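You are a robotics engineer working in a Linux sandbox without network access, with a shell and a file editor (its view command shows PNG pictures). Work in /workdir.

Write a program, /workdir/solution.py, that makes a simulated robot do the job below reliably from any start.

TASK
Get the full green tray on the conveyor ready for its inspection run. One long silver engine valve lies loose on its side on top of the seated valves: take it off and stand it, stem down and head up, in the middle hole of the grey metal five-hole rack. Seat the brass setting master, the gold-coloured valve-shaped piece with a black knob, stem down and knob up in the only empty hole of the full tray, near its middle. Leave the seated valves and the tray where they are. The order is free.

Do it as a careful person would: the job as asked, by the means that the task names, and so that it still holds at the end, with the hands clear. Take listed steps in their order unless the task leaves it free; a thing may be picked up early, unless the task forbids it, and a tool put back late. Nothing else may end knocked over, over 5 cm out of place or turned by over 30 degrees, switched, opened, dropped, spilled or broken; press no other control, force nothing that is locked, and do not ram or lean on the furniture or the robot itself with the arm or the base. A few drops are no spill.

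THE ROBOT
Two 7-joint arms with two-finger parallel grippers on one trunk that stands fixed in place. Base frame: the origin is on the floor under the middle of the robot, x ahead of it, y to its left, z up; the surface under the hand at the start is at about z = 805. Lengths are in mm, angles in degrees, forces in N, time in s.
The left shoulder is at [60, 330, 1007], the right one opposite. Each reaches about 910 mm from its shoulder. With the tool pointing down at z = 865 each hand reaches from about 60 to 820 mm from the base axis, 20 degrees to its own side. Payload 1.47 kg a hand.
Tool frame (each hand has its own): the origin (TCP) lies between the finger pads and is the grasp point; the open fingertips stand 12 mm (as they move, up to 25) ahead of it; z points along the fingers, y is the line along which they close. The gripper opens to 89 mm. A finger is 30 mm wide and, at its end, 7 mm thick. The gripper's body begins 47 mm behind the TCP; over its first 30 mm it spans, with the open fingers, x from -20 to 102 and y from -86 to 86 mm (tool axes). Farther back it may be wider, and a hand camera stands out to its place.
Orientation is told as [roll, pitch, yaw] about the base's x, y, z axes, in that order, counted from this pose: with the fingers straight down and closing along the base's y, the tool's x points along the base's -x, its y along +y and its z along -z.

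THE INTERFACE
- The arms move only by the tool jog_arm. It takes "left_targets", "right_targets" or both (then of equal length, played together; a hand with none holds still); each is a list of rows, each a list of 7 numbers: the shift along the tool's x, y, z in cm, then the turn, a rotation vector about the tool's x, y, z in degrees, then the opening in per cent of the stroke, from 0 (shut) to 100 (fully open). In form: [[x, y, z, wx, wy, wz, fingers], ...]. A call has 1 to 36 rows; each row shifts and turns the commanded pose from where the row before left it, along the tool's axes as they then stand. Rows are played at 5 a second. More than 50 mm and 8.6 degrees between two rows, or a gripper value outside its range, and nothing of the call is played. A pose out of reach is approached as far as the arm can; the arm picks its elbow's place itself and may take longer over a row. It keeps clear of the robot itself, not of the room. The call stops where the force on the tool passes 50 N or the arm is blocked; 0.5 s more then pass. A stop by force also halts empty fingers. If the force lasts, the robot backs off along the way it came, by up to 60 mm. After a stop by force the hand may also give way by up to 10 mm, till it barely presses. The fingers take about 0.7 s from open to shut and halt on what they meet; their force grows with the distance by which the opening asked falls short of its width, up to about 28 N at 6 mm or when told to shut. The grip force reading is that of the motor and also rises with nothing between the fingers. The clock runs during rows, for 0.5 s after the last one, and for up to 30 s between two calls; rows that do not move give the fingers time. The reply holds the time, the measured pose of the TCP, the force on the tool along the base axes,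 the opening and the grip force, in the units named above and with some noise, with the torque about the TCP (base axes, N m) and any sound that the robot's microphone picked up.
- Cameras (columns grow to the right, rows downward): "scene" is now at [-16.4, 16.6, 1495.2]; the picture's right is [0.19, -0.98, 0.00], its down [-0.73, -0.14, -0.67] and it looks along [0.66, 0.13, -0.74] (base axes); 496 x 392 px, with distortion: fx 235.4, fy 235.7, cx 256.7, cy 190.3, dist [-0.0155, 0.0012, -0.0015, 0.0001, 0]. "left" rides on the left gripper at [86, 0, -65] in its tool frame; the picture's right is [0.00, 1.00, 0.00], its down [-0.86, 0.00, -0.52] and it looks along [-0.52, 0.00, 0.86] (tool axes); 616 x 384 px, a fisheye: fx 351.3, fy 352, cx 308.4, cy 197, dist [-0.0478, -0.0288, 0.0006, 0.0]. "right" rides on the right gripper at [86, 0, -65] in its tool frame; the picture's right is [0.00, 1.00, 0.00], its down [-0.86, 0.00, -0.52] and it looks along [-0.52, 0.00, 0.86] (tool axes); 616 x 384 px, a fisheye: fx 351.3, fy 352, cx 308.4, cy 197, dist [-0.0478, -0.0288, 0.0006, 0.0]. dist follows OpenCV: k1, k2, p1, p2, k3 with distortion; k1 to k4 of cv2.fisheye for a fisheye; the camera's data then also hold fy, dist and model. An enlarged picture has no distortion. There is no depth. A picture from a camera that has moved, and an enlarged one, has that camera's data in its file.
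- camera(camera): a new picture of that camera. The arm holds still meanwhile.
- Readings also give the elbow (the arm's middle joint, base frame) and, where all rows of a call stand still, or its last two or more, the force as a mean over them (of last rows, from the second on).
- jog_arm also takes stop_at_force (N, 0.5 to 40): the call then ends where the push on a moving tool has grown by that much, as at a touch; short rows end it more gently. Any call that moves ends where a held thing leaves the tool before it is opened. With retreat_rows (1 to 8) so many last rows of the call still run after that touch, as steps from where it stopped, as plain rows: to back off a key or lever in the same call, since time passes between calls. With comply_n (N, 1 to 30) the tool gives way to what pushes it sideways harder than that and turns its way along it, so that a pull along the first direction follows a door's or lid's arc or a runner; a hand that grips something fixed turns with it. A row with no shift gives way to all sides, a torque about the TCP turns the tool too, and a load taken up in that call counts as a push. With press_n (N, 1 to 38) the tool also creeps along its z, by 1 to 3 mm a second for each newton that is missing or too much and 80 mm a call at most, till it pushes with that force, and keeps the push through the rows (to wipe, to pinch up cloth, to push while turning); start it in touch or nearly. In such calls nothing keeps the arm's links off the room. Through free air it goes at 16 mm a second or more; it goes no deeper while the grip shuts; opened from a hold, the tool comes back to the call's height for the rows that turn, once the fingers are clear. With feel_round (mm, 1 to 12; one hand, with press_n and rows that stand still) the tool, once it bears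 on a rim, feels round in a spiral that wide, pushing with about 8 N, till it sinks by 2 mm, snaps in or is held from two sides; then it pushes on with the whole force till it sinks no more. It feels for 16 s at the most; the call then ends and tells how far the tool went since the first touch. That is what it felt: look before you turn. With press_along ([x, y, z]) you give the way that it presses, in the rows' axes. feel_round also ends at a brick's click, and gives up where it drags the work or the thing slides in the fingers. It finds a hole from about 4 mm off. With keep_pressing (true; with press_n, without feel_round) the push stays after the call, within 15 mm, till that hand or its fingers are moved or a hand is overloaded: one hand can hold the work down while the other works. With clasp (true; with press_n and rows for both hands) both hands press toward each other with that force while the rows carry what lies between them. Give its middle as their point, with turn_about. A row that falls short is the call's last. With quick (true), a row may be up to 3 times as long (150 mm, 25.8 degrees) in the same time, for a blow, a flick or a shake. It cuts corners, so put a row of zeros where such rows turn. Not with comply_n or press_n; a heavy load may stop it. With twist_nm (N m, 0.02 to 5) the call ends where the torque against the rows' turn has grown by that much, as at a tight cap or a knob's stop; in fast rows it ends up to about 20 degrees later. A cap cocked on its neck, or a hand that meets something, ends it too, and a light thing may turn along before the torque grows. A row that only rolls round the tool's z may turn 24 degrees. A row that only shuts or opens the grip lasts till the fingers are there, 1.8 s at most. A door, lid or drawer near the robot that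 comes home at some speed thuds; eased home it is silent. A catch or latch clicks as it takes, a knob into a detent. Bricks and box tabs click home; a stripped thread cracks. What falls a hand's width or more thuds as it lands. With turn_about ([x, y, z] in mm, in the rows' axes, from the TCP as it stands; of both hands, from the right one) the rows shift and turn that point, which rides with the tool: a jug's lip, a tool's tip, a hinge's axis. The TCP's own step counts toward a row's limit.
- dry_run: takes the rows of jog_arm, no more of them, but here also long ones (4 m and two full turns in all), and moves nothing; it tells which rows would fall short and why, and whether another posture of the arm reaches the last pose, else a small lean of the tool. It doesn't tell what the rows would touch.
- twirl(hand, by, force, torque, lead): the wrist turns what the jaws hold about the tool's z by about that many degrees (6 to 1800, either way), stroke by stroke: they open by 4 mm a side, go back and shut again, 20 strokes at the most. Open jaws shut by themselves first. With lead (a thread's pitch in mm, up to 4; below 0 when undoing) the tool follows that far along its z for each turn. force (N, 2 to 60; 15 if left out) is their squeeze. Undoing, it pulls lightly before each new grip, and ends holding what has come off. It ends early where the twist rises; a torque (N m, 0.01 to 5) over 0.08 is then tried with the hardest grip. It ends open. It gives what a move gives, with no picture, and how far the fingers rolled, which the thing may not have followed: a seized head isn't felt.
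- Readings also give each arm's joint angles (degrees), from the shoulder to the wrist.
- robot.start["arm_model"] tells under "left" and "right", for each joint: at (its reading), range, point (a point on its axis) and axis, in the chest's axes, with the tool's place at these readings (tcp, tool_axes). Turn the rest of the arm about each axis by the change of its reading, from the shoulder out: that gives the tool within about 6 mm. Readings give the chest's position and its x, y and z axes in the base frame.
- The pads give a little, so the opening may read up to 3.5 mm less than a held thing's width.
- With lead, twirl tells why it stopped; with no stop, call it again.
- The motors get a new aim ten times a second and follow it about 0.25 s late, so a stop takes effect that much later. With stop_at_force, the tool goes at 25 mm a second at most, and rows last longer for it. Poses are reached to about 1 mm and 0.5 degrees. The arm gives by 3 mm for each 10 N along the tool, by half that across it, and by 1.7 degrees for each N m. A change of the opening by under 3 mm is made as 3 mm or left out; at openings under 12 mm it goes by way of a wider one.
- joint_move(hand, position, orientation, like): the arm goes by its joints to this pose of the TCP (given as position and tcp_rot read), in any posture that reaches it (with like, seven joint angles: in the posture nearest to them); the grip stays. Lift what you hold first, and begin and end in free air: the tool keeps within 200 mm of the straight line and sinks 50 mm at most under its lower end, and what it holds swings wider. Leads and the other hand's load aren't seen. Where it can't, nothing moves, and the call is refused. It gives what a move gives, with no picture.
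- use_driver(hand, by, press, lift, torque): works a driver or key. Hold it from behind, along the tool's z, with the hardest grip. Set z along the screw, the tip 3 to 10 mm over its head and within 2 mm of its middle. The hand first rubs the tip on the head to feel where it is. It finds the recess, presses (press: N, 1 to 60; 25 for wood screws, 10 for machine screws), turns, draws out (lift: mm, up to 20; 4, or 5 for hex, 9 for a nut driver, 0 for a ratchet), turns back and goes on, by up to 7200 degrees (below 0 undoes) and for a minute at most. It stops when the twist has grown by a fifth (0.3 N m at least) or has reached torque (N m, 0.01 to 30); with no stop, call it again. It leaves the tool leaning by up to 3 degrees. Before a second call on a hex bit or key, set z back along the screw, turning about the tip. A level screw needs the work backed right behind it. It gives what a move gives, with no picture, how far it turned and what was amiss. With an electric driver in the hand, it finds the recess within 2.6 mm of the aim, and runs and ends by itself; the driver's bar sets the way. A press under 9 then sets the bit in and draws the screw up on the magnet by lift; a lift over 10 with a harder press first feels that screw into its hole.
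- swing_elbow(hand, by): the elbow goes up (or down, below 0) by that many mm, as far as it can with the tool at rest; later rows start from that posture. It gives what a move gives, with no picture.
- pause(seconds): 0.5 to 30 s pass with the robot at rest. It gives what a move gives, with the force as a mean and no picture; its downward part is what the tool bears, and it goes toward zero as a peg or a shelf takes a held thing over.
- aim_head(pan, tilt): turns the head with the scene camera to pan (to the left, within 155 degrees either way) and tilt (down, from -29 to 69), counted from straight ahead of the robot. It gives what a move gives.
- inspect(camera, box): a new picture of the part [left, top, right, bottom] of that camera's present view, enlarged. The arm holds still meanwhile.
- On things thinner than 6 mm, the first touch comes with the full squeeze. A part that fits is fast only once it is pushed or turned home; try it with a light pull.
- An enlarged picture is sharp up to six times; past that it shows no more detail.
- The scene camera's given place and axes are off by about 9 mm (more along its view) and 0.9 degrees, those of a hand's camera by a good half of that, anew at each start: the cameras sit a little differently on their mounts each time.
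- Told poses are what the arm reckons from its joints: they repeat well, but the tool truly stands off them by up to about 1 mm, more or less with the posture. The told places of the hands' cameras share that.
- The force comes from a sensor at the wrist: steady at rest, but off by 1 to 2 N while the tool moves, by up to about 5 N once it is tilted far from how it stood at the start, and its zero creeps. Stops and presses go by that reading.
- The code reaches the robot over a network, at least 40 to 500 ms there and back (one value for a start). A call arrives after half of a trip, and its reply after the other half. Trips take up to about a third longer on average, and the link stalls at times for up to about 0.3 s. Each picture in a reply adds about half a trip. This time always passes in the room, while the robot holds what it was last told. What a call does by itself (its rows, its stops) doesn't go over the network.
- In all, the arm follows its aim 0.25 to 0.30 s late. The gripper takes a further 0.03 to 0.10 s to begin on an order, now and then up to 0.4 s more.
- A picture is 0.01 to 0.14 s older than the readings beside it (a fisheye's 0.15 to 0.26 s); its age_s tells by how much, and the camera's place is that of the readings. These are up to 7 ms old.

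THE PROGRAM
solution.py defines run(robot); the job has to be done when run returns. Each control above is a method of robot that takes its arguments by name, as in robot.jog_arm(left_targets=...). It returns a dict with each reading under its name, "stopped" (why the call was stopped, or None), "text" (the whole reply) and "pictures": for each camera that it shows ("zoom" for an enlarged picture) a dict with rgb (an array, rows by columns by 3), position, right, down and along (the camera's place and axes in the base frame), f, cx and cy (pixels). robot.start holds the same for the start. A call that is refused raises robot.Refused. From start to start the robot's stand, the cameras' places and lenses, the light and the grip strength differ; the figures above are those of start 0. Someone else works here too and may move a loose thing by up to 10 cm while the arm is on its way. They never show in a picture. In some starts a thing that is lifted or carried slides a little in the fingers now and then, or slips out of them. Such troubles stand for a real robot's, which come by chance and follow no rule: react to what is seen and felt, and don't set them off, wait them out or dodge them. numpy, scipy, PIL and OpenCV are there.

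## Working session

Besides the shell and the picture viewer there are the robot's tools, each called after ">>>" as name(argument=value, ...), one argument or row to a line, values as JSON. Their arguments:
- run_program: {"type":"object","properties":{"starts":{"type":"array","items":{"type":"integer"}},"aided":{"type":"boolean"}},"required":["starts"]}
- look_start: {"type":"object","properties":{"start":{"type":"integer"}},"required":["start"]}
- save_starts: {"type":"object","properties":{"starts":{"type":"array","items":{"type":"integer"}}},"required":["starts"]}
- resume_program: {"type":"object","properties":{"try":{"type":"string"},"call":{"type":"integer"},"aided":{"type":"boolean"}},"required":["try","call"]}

Start 0 reads:
time_s: 0.0
left_position: [353.8, 169.3, 1176.0]
left_tcp_rot: [0.0, 0.0, 0.1]
left_contact_force: [0.0, 0.0, 0.0]
left_ft_torque: [0.0, 0.0, 0.0]
left_opening: 88.8
left_gripper_force: 0.1
left_joint angles: [46.0, -24.3, -12.1, 105.2, -5.0, 98.6, -145.6]
left_elbow: [17.0, 391.0, 1294.9]
right_position: [353.2, -168.7, 1116.5]
right_tcp_rot: [0.0, 0.0, 0.0]
right_contact_force: [0.0, 0.0, 0.0]
right_ft_torque: [0.0, 0.0, 0.0]
right_opening: 88.8
right_gripper_force: 0.1
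right_joint angles: [68.3, -31.6, -27.5, 117.3, -14.0, 91.2, -136.0]
right_elbow: [40.0, -445.0, 1280.9]
chest position: [-0.1, 0.0, 1006.9]
chest axes: [[1.0, 0.0, 0.0], [0.0, 1.0, 0.0], [0.0, 0.0, 1.0]]
head pan, tilt: [11.0, 48.1]
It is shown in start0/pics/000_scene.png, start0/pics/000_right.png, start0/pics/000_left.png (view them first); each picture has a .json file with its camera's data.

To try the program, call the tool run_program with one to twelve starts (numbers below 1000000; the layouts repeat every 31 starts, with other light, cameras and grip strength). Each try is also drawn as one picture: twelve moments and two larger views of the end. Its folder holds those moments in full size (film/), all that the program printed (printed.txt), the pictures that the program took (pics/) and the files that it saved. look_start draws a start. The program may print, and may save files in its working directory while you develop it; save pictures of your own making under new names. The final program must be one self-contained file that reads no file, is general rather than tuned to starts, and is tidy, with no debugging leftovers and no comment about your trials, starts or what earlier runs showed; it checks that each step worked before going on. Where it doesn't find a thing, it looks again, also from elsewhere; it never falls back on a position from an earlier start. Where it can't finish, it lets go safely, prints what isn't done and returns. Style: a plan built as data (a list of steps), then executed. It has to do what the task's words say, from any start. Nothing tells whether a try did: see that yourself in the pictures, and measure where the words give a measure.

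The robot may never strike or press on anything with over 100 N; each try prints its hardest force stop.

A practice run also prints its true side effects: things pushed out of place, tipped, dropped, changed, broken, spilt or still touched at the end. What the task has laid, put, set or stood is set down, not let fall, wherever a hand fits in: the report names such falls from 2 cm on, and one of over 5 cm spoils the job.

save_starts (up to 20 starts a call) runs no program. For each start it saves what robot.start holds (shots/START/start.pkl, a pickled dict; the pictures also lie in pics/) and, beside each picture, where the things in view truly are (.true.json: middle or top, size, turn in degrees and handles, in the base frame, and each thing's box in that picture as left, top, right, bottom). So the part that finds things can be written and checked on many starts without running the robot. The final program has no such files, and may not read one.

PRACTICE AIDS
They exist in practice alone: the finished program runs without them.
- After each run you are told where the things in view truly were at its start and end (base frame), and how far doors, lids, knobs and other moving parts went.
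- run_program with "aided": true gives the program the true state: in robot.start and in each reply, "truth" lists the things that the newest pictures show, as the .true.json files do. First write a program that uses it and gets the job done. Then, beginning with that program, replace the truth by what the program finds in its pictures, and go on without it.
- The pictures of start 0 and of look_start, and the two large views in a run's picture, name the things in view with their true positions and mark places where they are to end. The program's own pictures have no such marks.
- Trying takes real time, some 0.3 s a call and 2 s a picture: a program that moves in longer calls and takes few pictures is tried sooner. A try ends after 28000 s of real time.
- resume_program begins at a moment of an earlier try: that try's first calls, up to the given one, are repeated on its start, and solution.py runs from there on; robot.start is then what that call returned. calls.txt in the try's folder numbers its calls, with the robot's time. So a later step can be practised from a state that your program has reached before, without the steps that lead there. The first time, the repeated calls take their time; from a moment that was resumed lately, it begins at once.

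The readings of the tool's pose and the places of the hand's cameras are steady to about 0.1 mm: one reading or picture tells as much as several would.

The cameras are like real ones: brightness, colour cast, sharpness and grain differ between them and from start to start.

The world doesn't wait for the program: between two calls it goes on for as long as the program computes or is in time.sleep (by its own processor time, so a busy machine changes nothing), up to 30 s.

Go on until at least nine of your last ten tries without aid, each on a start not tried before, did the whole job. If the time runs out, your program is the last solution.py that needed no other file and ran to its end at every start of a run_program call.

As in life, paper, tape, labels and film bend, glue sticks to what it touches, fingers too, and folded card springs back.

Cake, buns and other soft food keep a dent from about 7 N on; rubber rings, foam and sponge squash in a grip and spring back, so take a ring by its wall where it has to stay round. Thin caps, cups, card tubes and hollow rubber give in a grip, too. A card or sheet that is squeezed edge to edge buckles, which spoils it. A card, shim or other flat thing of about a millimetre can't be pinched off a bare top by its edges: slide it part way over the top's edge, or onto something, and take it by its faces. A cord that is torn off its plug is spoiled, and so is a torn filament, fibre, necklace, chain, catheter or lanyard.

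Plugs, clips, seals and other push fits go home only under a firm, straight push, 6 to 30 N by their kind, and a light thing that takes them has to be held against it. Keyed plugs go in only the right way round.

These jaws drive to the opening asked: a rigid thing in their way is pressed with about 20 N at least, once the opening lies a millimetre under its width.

```bash
cd /workdir && ls -laR . | head -50 && cat start0/pics/*.json; nproc; free -g; python3 -c "import cv2, numpy, scipy; print(cv2.__version__, numpy.__version__, scipy.__version__)"
```

```text
.:
total 16
drwxr-xr-x  4 agent agent 4096 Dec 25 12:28 .
drwxr-xr-x 22 root  root  4096 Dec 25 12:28 ..
drwxr-xr-x  2 agent agent 4096 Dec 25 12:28 pics
drwxr-xr-x  3 agent agent 4096 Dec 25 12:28 start0

./pics:
total 8
drwxr-xr-x 2 agent agent 4096 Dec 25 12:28 .
drwxr-xr-x 4 agent agent 4096 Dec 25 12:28 ..

./start0:
total 12
drwxr-xr-x 3 agent agent 4096 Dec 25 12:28 .
drwxr-xr-x 4 agent agent 4096 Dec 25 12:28 ..
drwxr-xr-x 2 agent agent 4096 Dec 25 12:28 pics

./start0/pics:
total 996
drwxr-xr-x 2 agent agent   4096 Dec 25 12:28 .
drwxr-xr-x 3 agent agent   4096 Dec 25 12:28 ..
-rw-r--r-- 1 agent agent    267 Jan  1  1970 000_left.json
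-rw-r--r-- 1 agent agent 324454 Jan  1  1970 000_left.png
-rw-r--r-- 1 agent agent    266 Jan  1  1970 000_right.json
-rw-r--r-- 1 agent agent 365752 Jan  1  1970 000_right.png
-rw-r--r-- 1 agent agent    273 Jan  1  1970 000_scene.json
-rw-r--r-- 1 agent agent 301421 Jan  1  1970 000_scene.png
{"position": [266.7, 169.9, 1240.7], "right": [-0.0023, 1.0, 0.0006], "down": [0.8559, 0.0018, 0.5171], "along": [0.5171, 0.0017, -0.8559], "f": 351.3, "cx": 308.4, "cy": 197.0, "fy": 352.0, "dist": [-0.0478, -0.0288, 0.0006, 0.0], "model": "fisheye", "age_s": 0.165}{"position": [266.6, -168.8, 1181.4], "right": [-0.0002, 1.0, -0.0], "down": [0.8556, 0.0002, 0.5177], "along": [0.5177, 0.0001, -0.8556], "f": 351.3, "cx": 308.4, "cy": 197.0, "fy": 352.0, "dist": [-0.0478, -0.0288, 0.0006, 0.0], "model": "fisheye", "age_s": 0.208}{"position": [-16.4, 16.6, 1495.2], "right": [0.191, -0.9816, 0.0], "down": [-0.7308, -0.1422, -0.6676], "along": [0.6553, 0.1275, -0.7445], "f": 235.4, "cx": 256.7, "cy": 190.3, "fy": 235.7, "dist": [-0.0155, 0.0012, -0.0015, 0.0001, 0], "model": "radial", "age_s": 0.122}2
               total        used        free      shared  buff/cache   available
Mem:               3           0           3           0           0           3
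Swap:              0           0           0
4.12.0 2.3.5 1.16.1
```

View /workdir/start0/pics/000_scene.png

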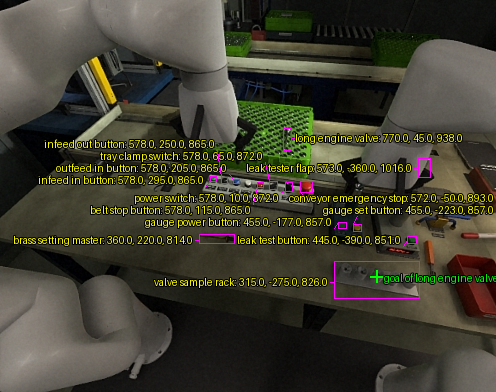

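View /workdir/start0/pics/000_right.png

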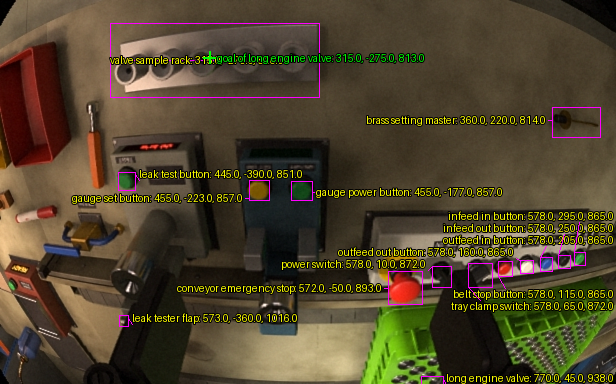

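View /workdir/start0/pics/000_left.png

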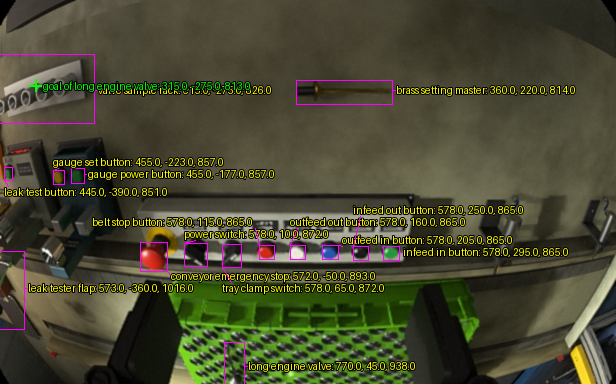

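>>> save_starts(
  starts=[0,1,2,3,4,5,6,7,8,9,10,11,12,13,14,15],
)

```text
shots/0: start.pkl, pics/000_scene.true.json, pics/000_right.true.json, pics/000_left.true.json
shots/1: start.pkl, pics/000_scene.true.json, pics/000_right.true.json, pics/000_left.true.json
shots/2: start.pkl, pics/000_scene.true.json, pics/000_right.true.json, pics/000_left.true.json
shots/3: start.pkl, pics/000_scene.true.json, pics/000_right.true.json, pics/000_left.true.json
shots/4: start.pkl, pics/000_scene.true.json, pics/000_right.true.json, pics/000_left.true.json
shots/5: start.pkl, pics/000_scene.true.json, pics/000_right.true.json, pics/000_left.true.json
shots/6: start.pkl, pics/000_scene.true.json, pics/000_right.true.json, pics/000_left.true.json
shots/7: start.pkl, pics/000_scene.true.json, pics/000_right.true.json, pics/000_left.true.json
shots/8: start.pkl, pics/000_scene.true.json, pics/000_right.true.json, pics/000_left.true.json
shots/9: start.pkl, pics/000_scene.true.json, pics/000_right.true.json, pics/000_left.true.json
shots/10: start.pkl, pics/000_scene.true.json, pics/000_right.true.json, pics/000_left.true.json
shots/11: start.pkl, pics/000_scene.true.json, pics/000_right.true.json, pics/000_left.true.json
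shots/12: start.pkl, pics/000_scene.true.json, pics/000_right.true.json, pics/000_left.true.json
shots/13: start.pkl, pics/000_scene.true.json, pics/000_right.true.json, pics/000_left.true.json
shots/14: start.pkl, pics/000_scene.true.json, pics/000_right.true.json, pics/000_left.true.json
shots/15: start.pkl, pics/000_scene.true.json, pics/000_right.true.json, pics/000_left.true.json
```

>>> look_start(
  start=1,
)

```text
time_s: 0.0
left_position: [374.9, 113.6, 1085.6]
left_tcp_rot: [0.0, -0.1, -0.1]
left_contact_force: [0.0, 0.0, 0.0]
left_ft_torque: [0.0, 0.0, 0.0]
left_opening: 88.8
left_gripper_force: 0.1
left_joint angles: [53.3, -19.5, -15.4, 116.3, -5.2, 82.5, -140.6]
left_elbow: [41.0, 378.2, 1300.2]
right_position: [367.2, -135.9, 1148.2]
right_tcp_rot: [0.1, 0.0, 0.0]
right_contact_force: [0.0, 0.0, 0.0]
right_ft_torque: [0.0, 0.0, 0.0]
right_opening: 88.8
right_gripper_force: 0.0
right_joint angles: [61.2, -22.0, -21.7, 107.0, -7.9, 93.5, -139.5]
right_elbow: [46.0, -395.8, 1297.0]
chest position: [-0.0, -0.1, 1007.0]
chest axes: [[1.0, 0.0, 0.0], [0.0, 1.0, 0.0], [0.0, 0.0, 1.0]]
head pan, tilt: [0.9, 50.1]
pictures: runs/002_start1/pics/000_scene.png, runs/002_start1/pics/000_right.png, runs/002_start1/pics/000_left.png
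```

```bash
cd /workdir && cat shots/0/pics/000_scene.true.json; echo; ls shots/0 shots/0/pics; python3 -c "
import pickle
s=pickle.load(open('shots/0/start.pkl','rb'))
for k,v in s.items():
    if k=='pictures':
        for c,p in v.items(): print(c,{a:(b if a!='rgb' else b.shape) for a,b in p.items()})
    else: print(k,repr(v))
"
```

```text
{"time_s": 0.0, "things": [{"name": "long engine valve", "centre": [770.0, 45.0, 938.0], "size": [28.0, 28.0, 110.0], "yaw": 180.0, "tilt": 84, "foot_top_z": [919.0, 957.0], "box": [283, 128, 291, 150]}, {"name": "third rack hole", "top": [315.0, -275.0, 813.0], "size": [8.0, 8.0], "yaw": 0.0}, {"name": "brass setting master", "centre": [360.0, 220.0, 814.0], "size": [28.0, 28.0, 122.0], "yaw": 0.0, "tilt": 83, "foot_top_z": [794.0, 835.0], "box": [199, 234, 234, 243]}, {"name": "gauge power button", "centre": [455.0, -177.0, 857.0], "handles": [[455.0, -177.0, 861.0]], "moves": "slides", "axis": [0.0, 0.0, -1.0], "now": -0.0, "shut_open": [0.0, 4.0], "box": [338, 222, 346, 228]}, {"name": "gauge set button", "centre": [455.0, -223.0, 857.0], "handles": [[455.0, -223.0, 861.0]], "moves": "slides", "axis": [0.0, 0.0, -1.0], "now": -0.0, "shut_open": [0.0, 4.0], "box": [353, 224, 361, 231]}, {"name": "leak tester flap", "centre": [573.0, -360.0, 1016.0], "handles": [[602.0, -360.0, 1049.0]], "moves": "turns", "axis": [0.0, 1.0, 0.0], "pivot": [560.0, -360.0, 970.0], "now": 100.0, "shut_open": [0.0, 100.0], "box": [418, 158, 430, 177]}, {"name": "valve sample rack", "centre": [315.0, -275.0, 826.0], "size": [64.0, 230.0, 43.0], "yaw": 0.0, "tilt": 0, "foot_top_z": [805.0, 848.0], "box": [334, 261, 419, 298]}, {"name": "conveyor emergency stop", "centre": [572.0, -50.0, 893.0], "handles": [[572.0, -50.0, 898.0]], "moves": "slides",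 "axis": [0.0, 0.0, -1.0], "now": 0.0, "shut_open": [0.0, 8.0], "box": [300, 181, 312, 192]}, {"name": "leak test button", "centre": [445.0, -390.0, 851.0], "handles": [[445.0, -390.0, 855.0]], "moves": "slides", "axis": [0.0, 0.0, -1.0], "now": -0.0, "shut_open": [0.0, 4.0], "box": [407, 236, 416, 243]}, {"name": "power switch", "centre": [578.0, 10.0, 872.0], "handles": [[578.0, 10.0, 877.0]], "moves": "turns", "axis": [0.0, 0.0, -1.0], "pivot": [578.0, 10.0, 853.0], "now": 90.0, "shut_open": [0.0, 90.0], "box": [285, 182, 292, 191]}, {"name": "outfeed out button", "centre": [578.0, 160.0, 865.0], "handles": [[578.0, 160.0, 869.0]], "moves": "slides", "axis": [0.0, 0.0, -1.0], "now": -0.0, "shut_open": [0.0, 4.0]}, {"name": "outfeed in button", "centre": [578.0, 205.0, 865.0], "handles": [[578.0, 205.0, 869.0]], "moves": "slides", "axis": [0.0, 0.0, -1.0], "now": -0.0, "shut_open": [0.0, 4.0], "box": [233, 179, 239, 183]}, {"name": "belt stop button", "centre": [578.0, 115.0, 865.0], "handles": [[578.0, 115.0, 869.0]], "moves": "slides", "axis": [0.0, 0.0, -1.0], "now": -0.0, "shut_open": [0.0, 4.0], "box": [257, 182, 263, 187]}, {"name": "tray clamp switch", "centre": [578.0, 65.0, 872.0], "handles": [[578.0, 65.0, 877.0]], "moves": "turns", "axis": [0.0, 0.0, -1.0], "pivot": [578.0, 65.0, 853.0], "now": 0.0, "shut_open": [0.0, 90.0], "box": [269, 181, 277, 189]}, {"name": "infeed out button", "centre": [578.0, 250.0, 865.0], "handles": [[578.0, 250.0, 869.0]], "moves": "slides", "axis": [0.0, 0.0, -1.0], "now": -0.0, "shut_open": [0.0, 4.0], "box": [221, 177, 227, 183]}, {"name": "infeed in button", "centre": [578.0, 295.0, 865.0], "handles": [[578.0, 295.0, 869.0]], "moves": "slides", "axis": [0.0, 0.0, -1.0], "now": -0.0, "shut_open": [0.0, 4.0], "box": [210, 176,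 216, 181]}]}
shots/0:
pics
start.pkl

shots/0/pics:
000_left.json
000_left.png
000_left.true.json
000_right.json
000_right.png
000_right.true.json
000_scene.json
000_scene.png
000_scene.true.json
stopped None
text 'time_s: 0.0\nleft_position: [353.8, 169.3, 1176.0]\nleft_tcp_rot: [0.0, 0.0, 0.1]\nleft_contact_force: [0.0, 0.0, 0.0]\nleft_ft_torque: [0.0, 0.0, 0.0]\nleft_opening: 88.8\nleft_gripper_force: 0.1\nleft_joint angles: [46.0, -24.3, -12.1, 105.2, -5.0, 98.6, -145.6]\nleft_elbow: [17.0, 391.0, 1294.9]\nright_position: [353.2, -168.7, 1116.5]\nright_tcp_rot: [0.0, 0.0, 0.0]\nright_contact_force: [0.0, 0.0, 0.0]\nright_ft_torque: [0.0, 0.0, 0.0]\nright_opening: 88.8\nright_gripper_force: 0.1\nright_joint angles: [68.3, -31.6, -27.5, 117.3, -14.0, 91.2, -136.0]\nright_elbow: [40.0, -445.0, 1280.9]\nchest position: [-0.1, 0.0, 1006.9]\nchest axes: [[1.0, 0.0, 0.0], [0.0, 1.0, 0.0], [0.0, 0.0, 1.0]]\nhead pan, tilt: [11.0, 48.1]'
time_s 0.0
left_position [353.8, 169.3, 1176.0]
left_tcp_rot [0.0, 0.0, 0.1]
left_contact_force [0.0, 0.0, 0.0]
left_ft_torque [0.0, 0.0, 0.0]
left_opening 88.8
left_gripper_force 0.1
left_joint angles [46.0, -24.3, -12.1, 105.2, -5.0, 98.6, -145.6]
left_elbow [17.0, 391.0, 1294.9]
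right_position [353.2, -168.7, 1116.5]
right_tcp_rot [0.0, 0.0, 0.0]
right_contact_force [0.0, 0.0, 0.0]
right_ft_torque [0.0, 0.0, 0.0]
right_opening 88.8
right_gripper_force 0.1
right_joint angles [68.3, -31.6, -27.5, 117.3, -14.0, 91.2, -136.0]
right_elbow [40.0, -445.0, 1280.9]
chest position [-0.1, 0.0, 1006.9]
chest axes [[1.0, 0.0, 0.0], [0.0, 1.0, 0.0], [0.0, 0.0, 1.0]]
head pan, tilt [11.0, 48.1]
scene {'position': array([ -16.4,   16.6, 1495.2]), 'right': array([ 0.191 , -0.9816,  0.    ]), 'down': array([-0.7308, -0.1422, -0.6676]), 'along': array([ 0.6553,  0.1275, -0.7445]), 'f': 235.4, 'cx': 256.7, 'cy': 190.3, 'fy': 235.7, 'dist': array([-0.0155,  0.0012, -0.0015,  0.0001,  0.    ]), 'model': 'radial', 'age_s': 0.122, 'rgb': (392, 496, 3)}
right {'position': array([ 266.6, -168.8, 1181.4]), 'right': array([-2.e-04,  1.e+00, -0.e+00]), 'down': array([8.556e-01, 2.000e-04, 5.177e-01]), 'along': array([ 5.177e-01,  1.000e-04, -8.556e-01]), 'f': 351.3, 'cx': 308.4, 'cy': 197.0, 'fy': 352.0, 'dist': array([-0.0478, -0.0288,  0.0006,  0.    ]), 'model': 'fisheye', 'age_s': 0.208, 'rgb': (384, 616, 3)}
left {'position': array([ 266.7,  169.9, 1240.7]), 'right': array([-2.3e-03,  1.0e+00,  6.0e-04]), 'down': array([0.8559, 0.0018, 0.5171]), 'along': array([ 0.5171,  0.0017, -0.8559]), 'f': 351.3, 'cx': 308.4, 'cy': 197.0, 'fy': 352.0, 'dist': array([-0.0478, -0.0288,  0.0006,  0.    ]), 'model': 'fisheye', 'age_s': 0.165, 'rgb': (384, 616, 3)}
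arm_model {'left': {'at': [45.98, -24.28, -12.06, 105.2, -4.97, 98.59, -145.64], 'range': [[-175.0, 175.0], [-116.0, 118.0], [-175.0, 175.0], [-3.0, 181.0], [-175.0, 175.0], [-95.0, 178.0], [-175.0, 175.0]], 'point': [[60.0, 330.0, 0.0], [60.0, 330.0, 0.0], [-23.7, 416.6, 267.1], [16.7, 390.6, 288.2], [291.0, 212.2, 415.6], [291.0, 212.2, 415.6], [353.8, 169.5, 318.6]], 'axis': [[0.0, 0.0, -1.0], [0.719, 0.695, 0.0], [0.2857, -0.2956, -0.9116], [0.5708, 0.8166, -0.0859], [-0.8177, 0.556, -0.149], [0.5623, 0.8269, -0.0001], [0.0003, -0.0001, 1.0]], 'slides': [False, False, False, False, False, False, False], 'tcp': [353.8, 169.5, 168.8], 'tool_axes': [[-1.0, -0.0025, 0.0003], [-0.0025, 1.0, 0.0001], [-0.0003, 0.0001, -1.0]]}, 'right': {'at': [68.26, -31.56, -27.53, 117.34, -14.03, 91.23, -136.02], 'range': [[-175.0, 175.0], [-116.0, 118.0], [-175.0, 175.0], [-3.0, 181.0], [-175.0, 175.0], [-95.0, 178.0], [-175.0, 175.0]], 'point': [[60.0, -330.0, 0.0], [60.0, -330.0, 0.0], [3.2, -472.5, 249.7], [40.4, -444.6, 274.0], [298.6, -221.3, 356.4], [298.6, -221.3, 356.4], [353.2, -168.5, 259.3]], 'axis': [[0.0, 0.0, 1.0], [-0.9288, 0.3705, 0.0], [-0.1939, -0.4862, 0.8521], [-0.6778, 0.6943, 0.2419], [0.7191, 0.6946, 0.0209], [-0.6948, 0.7192, -0.0005], [0.0, -0.0007, -1.0]], 'slides': [False, False, False, False, False, False, False], 'tcp': [353.2, -168.6, 109.5], 'tool_axes': [[-1.0, -0.0006, 0.0], [-0.0006, 1.0, -0.0007], [0.0, -0.0007, -1.0]]}}
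```

>>> save_starts(
  starts=[16,17,18,19,20,21,22,23,24,25,26,27,28,29,30],
)

```text
shots/16: start.pkl, pics/000_scene.true.json, pics/000_right.true.json, pics/000_left.true.json
shots/17: start.pkl, pics/000_scene.true.json, pics/000_right.true.json, pics/000_left.true.json
shots/18: start.pkl, pics/000_scene.true.json, pics/000_right.true.json, pics/000_left.true.json
shots/19: start.pkl, pics/000_scene.true.json, pics/000_right.true.json, pics/000_left.true.json
shots/20: start.pkl, pics/000_scene.true.json, pics/000_right.true.json, pics/000_left.true.json
shots/21: start.pkl, pics/000_scene.true.json, pics/000_right.true.json, pics/000_left.true.json
shots/22: start.pkl, pics/000_scene.true.json, pics/000_right.true.json, pics/000_left.true.json
shots/23: start.pkl, pics/000_scene.true.json, pics/000_right.true.json, pics/000_left.true.json
shots/24: start.pkl, pics/000_scene.true.json, pics/000_right.true.json, pics/000_left.true.json
shots/25: start.pkl, pics/000_scene.true.json, pics/000_right.true.json, pics/000_left.true.json
shots/26: start.pkl, pics/000_scene.true.json, pics/000_right.true.json, pics/000_left.true.json
shots/27: start.pkl, pics/000_scene.true.json, pics/000_right.true.json, pics/000_left.true.json
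shots/28: start.pkl, pics/000_scene.true.json, pics/000_right.true.json, pics/000_left.true.json
shots/29: start.pkl, pics/000_scene.true.json, pics/000_right.true.json, pics/000_left.true.json
shots/30: start.pkl, pics/000_scene.true.json, pics/000_right.true.json, pics/000_left.true.json
```

```bash
cd /workdir && python3 -c "
import json,glob,pickle
names=set()
for s in range(31):
    T={}
    for c in ['scene','left','right']:
        for t in json.load(open(f'shots/{s}/pics/000_{c}.true.json'))['things']:
            T[t['name']]=t; names.add(t['name'])
    st=pickle.load(open(f'shots/{s}/start.pkl','rb'))
    def f(n):
        t=T.get(n)
        if not t: return 'none'
        return str(t.get('centre',t.get('top')))+' y'+str(t.get('yaw'))+' t'+str(t.get('tilt'))+' '+str(t.get('size') if n in ('long engine valve',) else '')
    print(s,'V',f('long engine valve'),'M',f('brass setting master'),'R',f('valve sample rack'),'ES',f('conveyor emergency stop')[:22])
print(names)
for s in range(31):
    st=pickle.load(open(f'shots/{s}/start.pkl','rb'))
    print(s,st['left_position'],st['right_position'],st['head pan, tilt'],st['chest position'], st['pictures']['scene']['f'], st['pictures']['left']['f'],st['pictures']['right']['f'])
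"
python3 - <<'E'
from PIL import Image
for k in range(2):
    W=Image.new('RGB',(496*4,392*4))
    for i in range(16):
        s=k*16+i
        if s>30: break
        W.paste(Image.open(f'/workdir/shots/{s}/pics/000_scene.png'),((i%4)*496,(i//4)*392))
    W.save(f'/workdir/pics/sheet{k}.png')
E
```

```text
0 V [770.0, 45.0, 938.0] y180.0 t84 [28.0, 28.0, 110.0] M [360.0, 220.0, 814.0] y0.0 t83  R [315.0, -275.0, 826.0] y0.0 t0  ES [572.0, -50.0, 893.0] 
1 V [770.0, -5.0, 938.0] y180.0 t84 [28.0, 28.0, 110.0] M [360.0, 170.0, 814.0] y0.0 t83  R none ES [572.0, -100.0, 893.0]
2 V [720.0, -5.0, 938.0] y180.0 t84 [28.0, 28.0, 110.0] M [310.0, 170.0, 814.0] y0.0 t83  R none ES [522.0, -100.0, 893.0]
3 V [770.0, 45.0, 938.0] y180.0 t84 [28.0, 28.0, 110.0] M [360.0, 220.0, 814.0] y0.0 t83  R [315.0, -275.0, 826.0] y0.0 t0  ES [572.0, -50.0, 893.0] 
4 V [770.0, -5.0, 938.0] y180.0 t84 [28.0, 28.0, 110.0] M [360.0, 170.0, 814.0] y0.0 t83  R none ES [572.0, -100.0, 893.0]
5 V [720.0, -5.0, 938.0] y180.0 t84 [28.0, 28.0, 110.0] M [310.0, 170.0, 814.0] y0.0 t83  R [265.0, -325.0, 826.0] y0.0 t0  ES [522.0, -100.0, 893.0]
6 V [770.0, 45.0, 938.0] y180.0 t84 [28.0, 28.0, 110.0] M [360.0, 220.0, 814.0] y0.0 t83  R [315.0, -275.0, 826.0] y0.0 t0  ES [572.0, -50.0, 893.0] 
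7 V [770.0, -5.0, 938.0] y180.0 t84 [28.0, 28.0, 110.0] M [360.0, 170.0, 814.0] y0.0 t83  R [315.0, -325.0, 826.0] y0.0 t0  ES [572.0, -100.0, 893.0]
8 V [720.0, -5.0, 938.0] y180.0 t84 [28.0, 28.0, 110.0] M [310.0, 170.0, 814.0] y0.0 t83  R [265.0, -325.0, 826.0] y0.0 t0  ES [522.0, -100.0, 893.0]
9 V [770.0, -5.0, 938.0] y180.0 t84 [28.0, 28.0, 110.0] M [360.0, 170.0, 814.0] y0.0 t83  R [315.0, -325.0, 826.0] y0.0 t0  ES [572.0, -100.0, 893.0]
10 V [720.0, -5.0, 938.0] y180.0 t84 [28.0, 28.0, 110.0] M [310.0, 170.0, 814.0] y0.0 t83  R none ES [522.0, -100.0, 893.0]
11 V [770.0, -5.0, 938.0] y180.0 t84 [28.0, 28.0, 110.0] M [360.0, 170.0, 814.0] y0.0 t83  R [315.0, -325.0, 826.0] y0.0 t0  ES [572.0, -100.0, 893.0]
12 V [720.0, -5.0, 938.0] y180.0 t84 [28.0, 28.0, 110.0] M [310.0, 170.0, 814.0] y0.0 t83  R none ES [522.0, -100.0, 893.0]
13 V [720.0, -5.0, 938.0] y180.0 t84 [28.0, 28.0, 110.0] M [310.0, 170.0, 814.0] y0.0 t83  R none ES [522.0, -100.0, 893.0]
14 V [720.0, -5.0, 938.0] y180.0 t84 [28.0, 28.0, 110.0] M [310.0, 170.0, 814.0] y0.0 t83  R none ES [522.0, -100.0, 893.0]
15 V [720.0, -5.0, 938.0] y180.0 t84 [28.0, 28.0, 110.0] M [310.0, 170.0, 814.0] y0.0 t83  R none ES [522.0, -100.0, 893.0]
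16 V [720.0, -5.0, 938.0] y180.0 t84 [28.0, 28.0, 110.0] M [310.0, 170.0, 814.0] y0.0 t83  R none ES [522.0, -100.0, 893.0]
17 V [720.0, -5.0, 938.0] y180.0 t84 [28.0, 28.0, 110.0] M [310.0, 170.0, 814.0] y0.0 t83  R none ES none
18 V [720.0, -5.0, 938.0] y180.0 t84 [28.0, 28.0, 110.0] M [310.0, 170.0, 814.0] y0.0 t83  R none ES [522.0, -100.0, 893.0]
19 V [720.0, -5.0, 938.0] y180.0 t84 [28.0, 28.0, 110.0] M [310.0, 170.0, 814.0] y0.0 t83  R none ES [522.0, -100.0, 893.0]
20 V [720.0, -5.0, 938.0] y180.0 t84 [28.0, 28.0, 110.0] M [310.0, 170.0, 814.0] y0.0 t83  R [265.0, -325.0, 826.0] y0.0 t0  ES [522.0, -100.0, 893.0]
21 V [720.0, -5.0, 938.0] y180.0 t84 [28.0, 28.0, 110.0] M [310.0, 170.0, 814.0] y0.0 t83  R none ES [522.0, -100.0, 893.0]
22 V [720.0, -5.0, 938.0] y180.0 t84 [28.0, 28.0, 110.0] M [310.0, 170.0, 814.0] y0.0 t83  R none ES [522.0, -100.0, 893.0]
23 V [720.0, -5.0, 938.0] y180.0 t84 [28.0, 28.0, 110.0] M [310.0, 170.0, 814.0] y0.0 t83  R none ES [522.0, -100.0, 893.0]
24 V [720.0, -5.0, 938.0] y180.0 t84 [28.0, 28.0, 110.0] M [310.0, 170.0, 814.0] y0.0 t83  R [265.0, -325.0, 826.0] y0.0 t0  ES [522.0, -100.0, 893.0]
25 V [720.0, -5.0, 938.0] y180.0 t84 [28.0, 28.0, 110.0] M [310.0, 170.0, 814.0] y0.0 t83  R none ES [522.0, -100.0, 893.0]
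26 V [720.0, -5.0, 938.0] y180.0 t84 [28.0, 28.0, 110.0] M [310.0, 170.0, 814.0] y0.0 t83  R none ES [522.0, -100.0, 893.0]
27 V [720.0, -5.0, 938.0] y180.0 t84 [28.0, 28.0, 110.0] M [310.0, 170.0, 814.0] y0.0 t83  R [265.0, -325.0, 826.0] y0.0 t0  ES [522.0, -100.0, 893.0]
28 V [720.0, -5.0, 938.0] y180.0 t84 [28.0, 28.0, 110.0] M [310.0, 170.0, 814.0] y0.0 t83  R none ES [522.0, -100.0, 893.0]
29 V [720.0, -5.0, 938.0] y180.0 t84 [28.0, 28.0, 110.0] M [310.0, 170.0, 814.0] y0.0 t83  R none ES [522.0, -100.0, 893.0]
30 V [720.0, -5.0, 938.0] y180.0 t84 [28.0, 28.0, 110.0] M [310.0, 170.0, 814.0] y0.0 t83  R [265.0, -325.0, 826.0] y0.0 t0  ES [522.0, -100.0, 893.0]
{'outfeed in button', 'gauge power button', 'brass setting master', 'long engine valve', 'gauge set button', 'third rack hole', 'infeed out button', 'leak tester flap', 'belt stop button', 'tray clamp switch', 'infeed in button', 'conveyor emergency stop', 'valve sample rack', 'power switch', 'outfeed out button', 'leak test button', 'engine valve'}
0 [353.8, 169.3, 1176.0] [353.2, -168.7, 1116.5] [11.0, 48.1] [-0.1, 0.0, 1006.9] 235.4 351.3 351.3
1 [374.9, 113.6, 1085.6] [367.2, -135.9, 1148.2] [0.9, 50.1] [-0.0, -0.1, 1007.0] 271.9 351.3 351.3
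2 [361.8, 148.8, 1135.9] [340.1, -193.5, 1150.5] [-5.8, 44.0] [-0.1, 0.0, 1006.9] 230.3 351.3 351.3
3 [363.1, 146.0, 1081.2] [355.1, -164.7, 1112.3] [-3.7, 45.6] [0.1, -0.0, 1006.9] 273.4 351.3 351.3
4 [358.4, 157.1, 1086.8] [356.1, -162.2, 1175.8] [-15.1, 42.7] [0.0, 0.1, 1007.0] 213.6 351.3 351.3
5 [375.9, 109.9, 1181.6] [347.9, -179.6, 1126.5] [1.7, 50.1] [0.2, -0.2, 1007.0] 247.5 351.3 351.3
6 [367.6, 134.7, 1153.2] [376.3, -109.1, 1146.0] [-2.4, 53.4] [0.0, -0.1, 1007.0] 216.5 351.3 351.3
7 [375.7, 110.3, 1176.7] [408.3, -217.8, 1088.3] [-1.4, 46.4] [-0.1, -0.2, 1007.1] 267.7 351.3 351.3
8 [369.4, 130.3, 1178.7] [361.4, -151.7, 1121.5] [5.6, 54.3] [0.1, 0.0, 1006.8] 211.5 351.3 351.3
9 [360.0, 153.4, 1172.4] [368.5, -132.9, 1096.1] [-14.6, 52.9] [0.1, 0.0, 1007.0] 264.0 351.3 351.3
10 [377.0, 104.9, 1089.1] [368.2, -133.5, 1134.7] [0.3, 46.6] [0.1, 0.1, 1007.2] 261.0 351.3 351.3
11 [363.7, 142.7, 1107.4] [339.1, -195.8, 1133.4] [-6.4, 47.3] [-0.0, -0.0, 1007.0] 243.1 351.3 351.3
12 [370.1, 128.2, 1092.7] [347.3, -180.6, 1109.9] [-8.8, 58.5] [-0.0, 0.1, 1006.8] 208.9 351.3 351.3
13 [378.0, 100.5, 1133.9] [356.6, -160.8, 1162.5] [3.1, 46.0] [0.0, 0.0, 1006.9] 238.6 351.3 351.3
14 [379.5, 99.6, 1184.4] [354.8, -165.2, 1160.1] [-13.6, 52.3] [0.0, 0.1, 1006.9] 272.2 351.3 351.3
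15 [360.0, 154.0, 1104.3] [367.6, -135.4, 1126.0] [-11.5, 51.9] [-0.0, 0.0, 1007.1] 261.3 351.3 351.3
16 [364.6, 141.3, 1122.0] [362.5, -148.3, 1136.1] [-16.2, 49.5] [0.0, 0.0, 1006.8] 272.5 351.3 351.3
17 [372.7, 120.8, 1079.5] [340.7, -192.6, 1160.5] [-14.1, 52.3] [0.1, -0.1, 1007.0] 240.1 351.3 351.3
18 [372.2, 121.3, 1161.1] [344.9, -185.6, 1151.3] [-9.7, 48.1] [0.1, 0.1, 1006.9] 217.8 351.3 351.3
19 [359.0, 156.9, 1091.6] [357.1, -161.8, 1123.3] [-3.5, 50.3] [-0.0, -0.1, 1007.0] 262.0 351.3 351.3
20 [375.5, 110.1, 1166.6] [340.9, -192.7, 1136.1] [-10.7, 52.7] [0.0, 0.0, 1006.9] 273.7 351.3 351.3
21 [373.6, 116.2, 1154.2] [368.2, -134.9, 1182.7] [-8.0, 54.0] [-0.1, -0.1, 1007.0] 254.9 351.3 351.3
22 [373.7, 119.3, 1174.5] [365.1, -142.4, 1146.7] [-9.1, 47.0] [-0.0, 0.0, 1006.9] 276.3 351.3 351.3
23 [362.2, 150.2, 1087.0] [354.9, -165.2, 1129.2] [2.9, 43.5] [0.1, -0.2, 1007.1] 241.1 351.3 351.3
24 [364.4, 144.2, 1140.8] [397.8, -236.1, 1102.2] [-12.4, 46.8] [0.0, -0.0, 1007.0] 207.7 351.3 351.3
25 [376.4, 109.9, 1097.2] [360.1, -154.7, 1180.3] [1.3, 56.5] [-0.1, 0.1, 1007.2] 235.5 351.3 351.3
26 [373.5, 117.3, 1153.9] [353.3, -168.9, 1128.3] [-14.8, 48.5] [0.1, 0.0, 1007.0] 273.4 351.3 351.3
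27 [366.1, 138.0, 1178.6] [401.7, -230.0, 1076.9] [-12.5, 53.4] [0.1, 0.2, 1007.0] 228.0 351.3 351.3
28 [363.5, 145.9, 1134.9] [343.1, -187.6, 1183.2] [-0.5, 44.8] [-0.2, 0.1, 1007.2] 246.5 351.3 351.3
29 [352.6, 170.5, 1093.6] [350.1, -176.1, 1165.3] [-8.0, 51.0] [0.0, -0.1, 1007.1] 224.7 351.3 351.3
30 [377.2, 104.6, 1134.1] [398.3, -236.0, 1081.3] [2.1, 49.3] [-0.1, -0.2, 1006.7] 242.6 351.3 351.3
```

View /workdir/pics/sheet0.png

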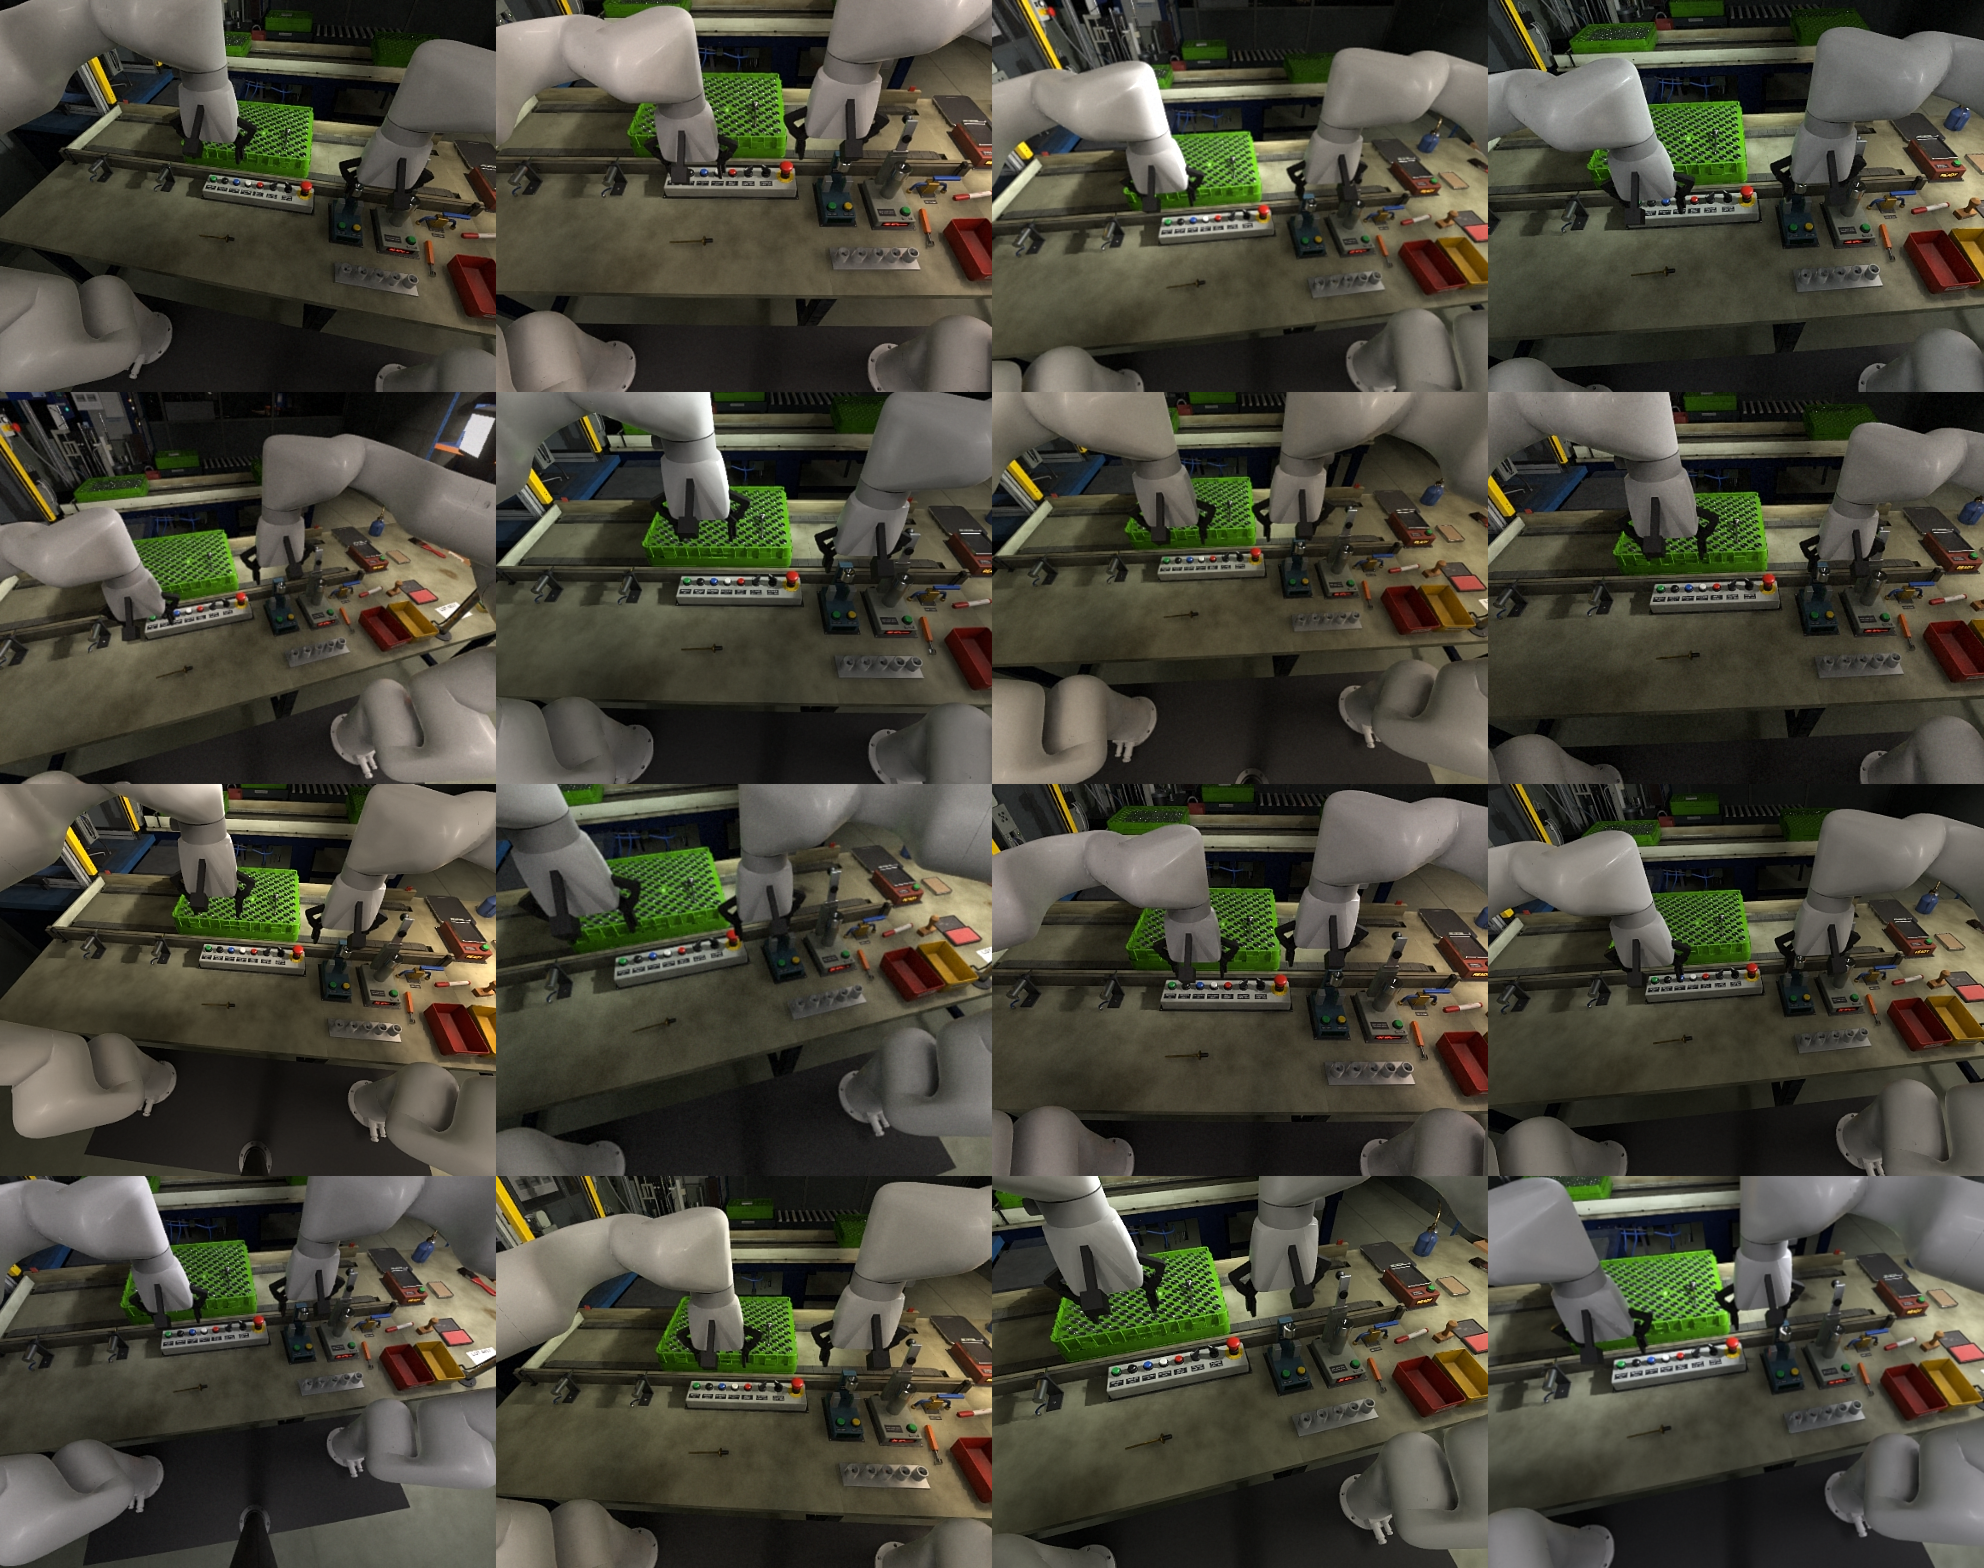

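```bash
mkdir -p /workdir/dev && cd /workdir && cat > dev/base.py <<'E'
import pickle
import numpy as np, cv2
from scipy.spatial.transform import Rotation as Rot
R0=np.diag([-1.,1,-1])
def rpy2R(r): return Rot.from_euler('xyz',r,degrees=True).as_matrix()@R0
def R2rpy(R): return Rot.from_matrix(R@R0).as_euler('xyz',degrees=True)
class B:
    def __init__(s,robot):
        s.r=robot; s.last=robot.start; s.open={h:robot.start[h+'_opening']/88.8*100 for h in('left','right')}; s.log=[]
    def pose(s,h): return np.array(s.last[h+'_position'],float),rpy2R(s.last[h+'_tcp_rot'])
    def rows(s,h,p,R,g,step=40,ang=7):
        p0,Ra=s.pose(h); rv=Rot.from_matrix(Ra.T@R).as_rotvec()
        n=int(max(1,np.ceil(np.linalg.norm(p-p0)/step),np.ceil(np.degrees(np.linalg.norm(rv))/ang)))
        out=[]
        for i in range(n):
            Ri=Ra@Rot.from_rotvec(rv*i/n).as_matrix()
            out.append([*(Ri.T@(p-p0)/n/10),*np.degrees(rv/n),min(100,g)])
        return [[float(v) for v in r] for r in out]
    def move(s,h,p,R=None,g=None,step=40,ang=7,**k):
        if R is None: R=s.pose(h)[1]
        if g is not None: s.open[h]=g
        rows=s.rows(h,np.array(p,float),R,s.open[h],step,ang)
        for i in range(0,len(rows),36):
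            s.last=s.r.jog_arm(**{h+'_targets':rows[i:i+36]},**k)
            if s.last['stopped']: break
        print('move',h,np.round(p,1),'->',s.last[h+'_position'],s.last[h+'_tcp_rot'],s.last[h+'_joint angles'],s.last['stopped'],list(s.last['pictures']))
        return s.last
    def keep(s,tag,rep):
        s.log.append((tag,rep,{k:v for k,v in s.last.items() if k!='pictures'}))
        pickle.dump(s.log,open('log.pkl','wb'))
        return rep
    def cam(s,c,tag): return s.keep(tag,s.r.camera(camera=c))['pictures'][c]
    def zoom(s,c,box,tag): return s.keep(tag,s.r.inspect(camera=c,box=[int(round(v)) for v in box]))['pictures']['zoom']
def proj(c,P):
    d=np.array(P,float)-c['position']; x,y,z=d@c['right'],d@c['down'],d@c['along']
    a,b=x/z,y/z
    if c.get('model')=='fisheye':
        r=np.hypot(a,b); t=np.arctan(r); k=c['dist']; s=t*(1+k[0]*t**2+k[1]*t**4+k[2]*t**6)/max(r,1e-9); a,b=a*s,b*s
    elif 'dist' in c:
        r2=a*a+b*b; k=c['dist']; s=1+k[0]*r2+k[1]*r2*r2; a,b=a*s,b*s
    return np.array([c['f']*a+c['cx'],c.get('fy',c['f'])*b+c['cy']])
def around(c,P,w,h=None):
    H,W=c['rgb'].shape[:2]; h=h or w*H/W; u,v=proj(c,P)
    u=np.clip(u,w/2,W-w/2); v=np.clip(v,h/2,H-h/2)
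    return [u-w/2,v-h/2,u+w/2,v+h/2]
E
cat dev/base.py > solution.py; cat >> solution.py <<'E'
def run(robot):
    b=B(robot)
    print(robot.start['truth'] if 'truth' in robot.start else None)
    b.move('right',[330,-275,980],rpy2R([0,20,0]))
    print(b.last['text'])
    c=b.cam('right','rack'); z=b.zoom('right',around(c,[315,-275,848],103),'rackz')
    print({k:(v if k!='rgb' else v.shape) for k,v in z.items()})
    b.move('left',[380,220,930],rpy2R([0,20,0]))
    c=b.cam('left','master'); z=b.zoom('left',around(c,[360,220,814],300),'masterz')
    print({k:(v if k!='rgb' else v.shape) for k,v in z.items()})
    b.move('left',[380,220,1080],rpy2R([0,0,0]))
    b.move('left',[720,110,1050],rpy2R([0,0,0]))
    c=b.cam('left','tray'); z=b.zoom('left',around(c,[770,45,938],200,200),'valvez')
    print({k:(v if k!='rgb' else v.shape) for k,v in z.items()})
    z=b.zoom('left',around(c,[770,150,925],200),'holez')
    r=robot.inspect(camera='left',box=[250,150,353,214]); print(r['text'], list(r.keys())); print(r.get('truth'))
    b.move('left',[400,330,1100],rpy2R([0,0,0]))
    c=b.cam('scene','scene'); z=b.zoom('scene',around(c,[770,120,925],150),'scenez')
E
```

```text
(no output)
```

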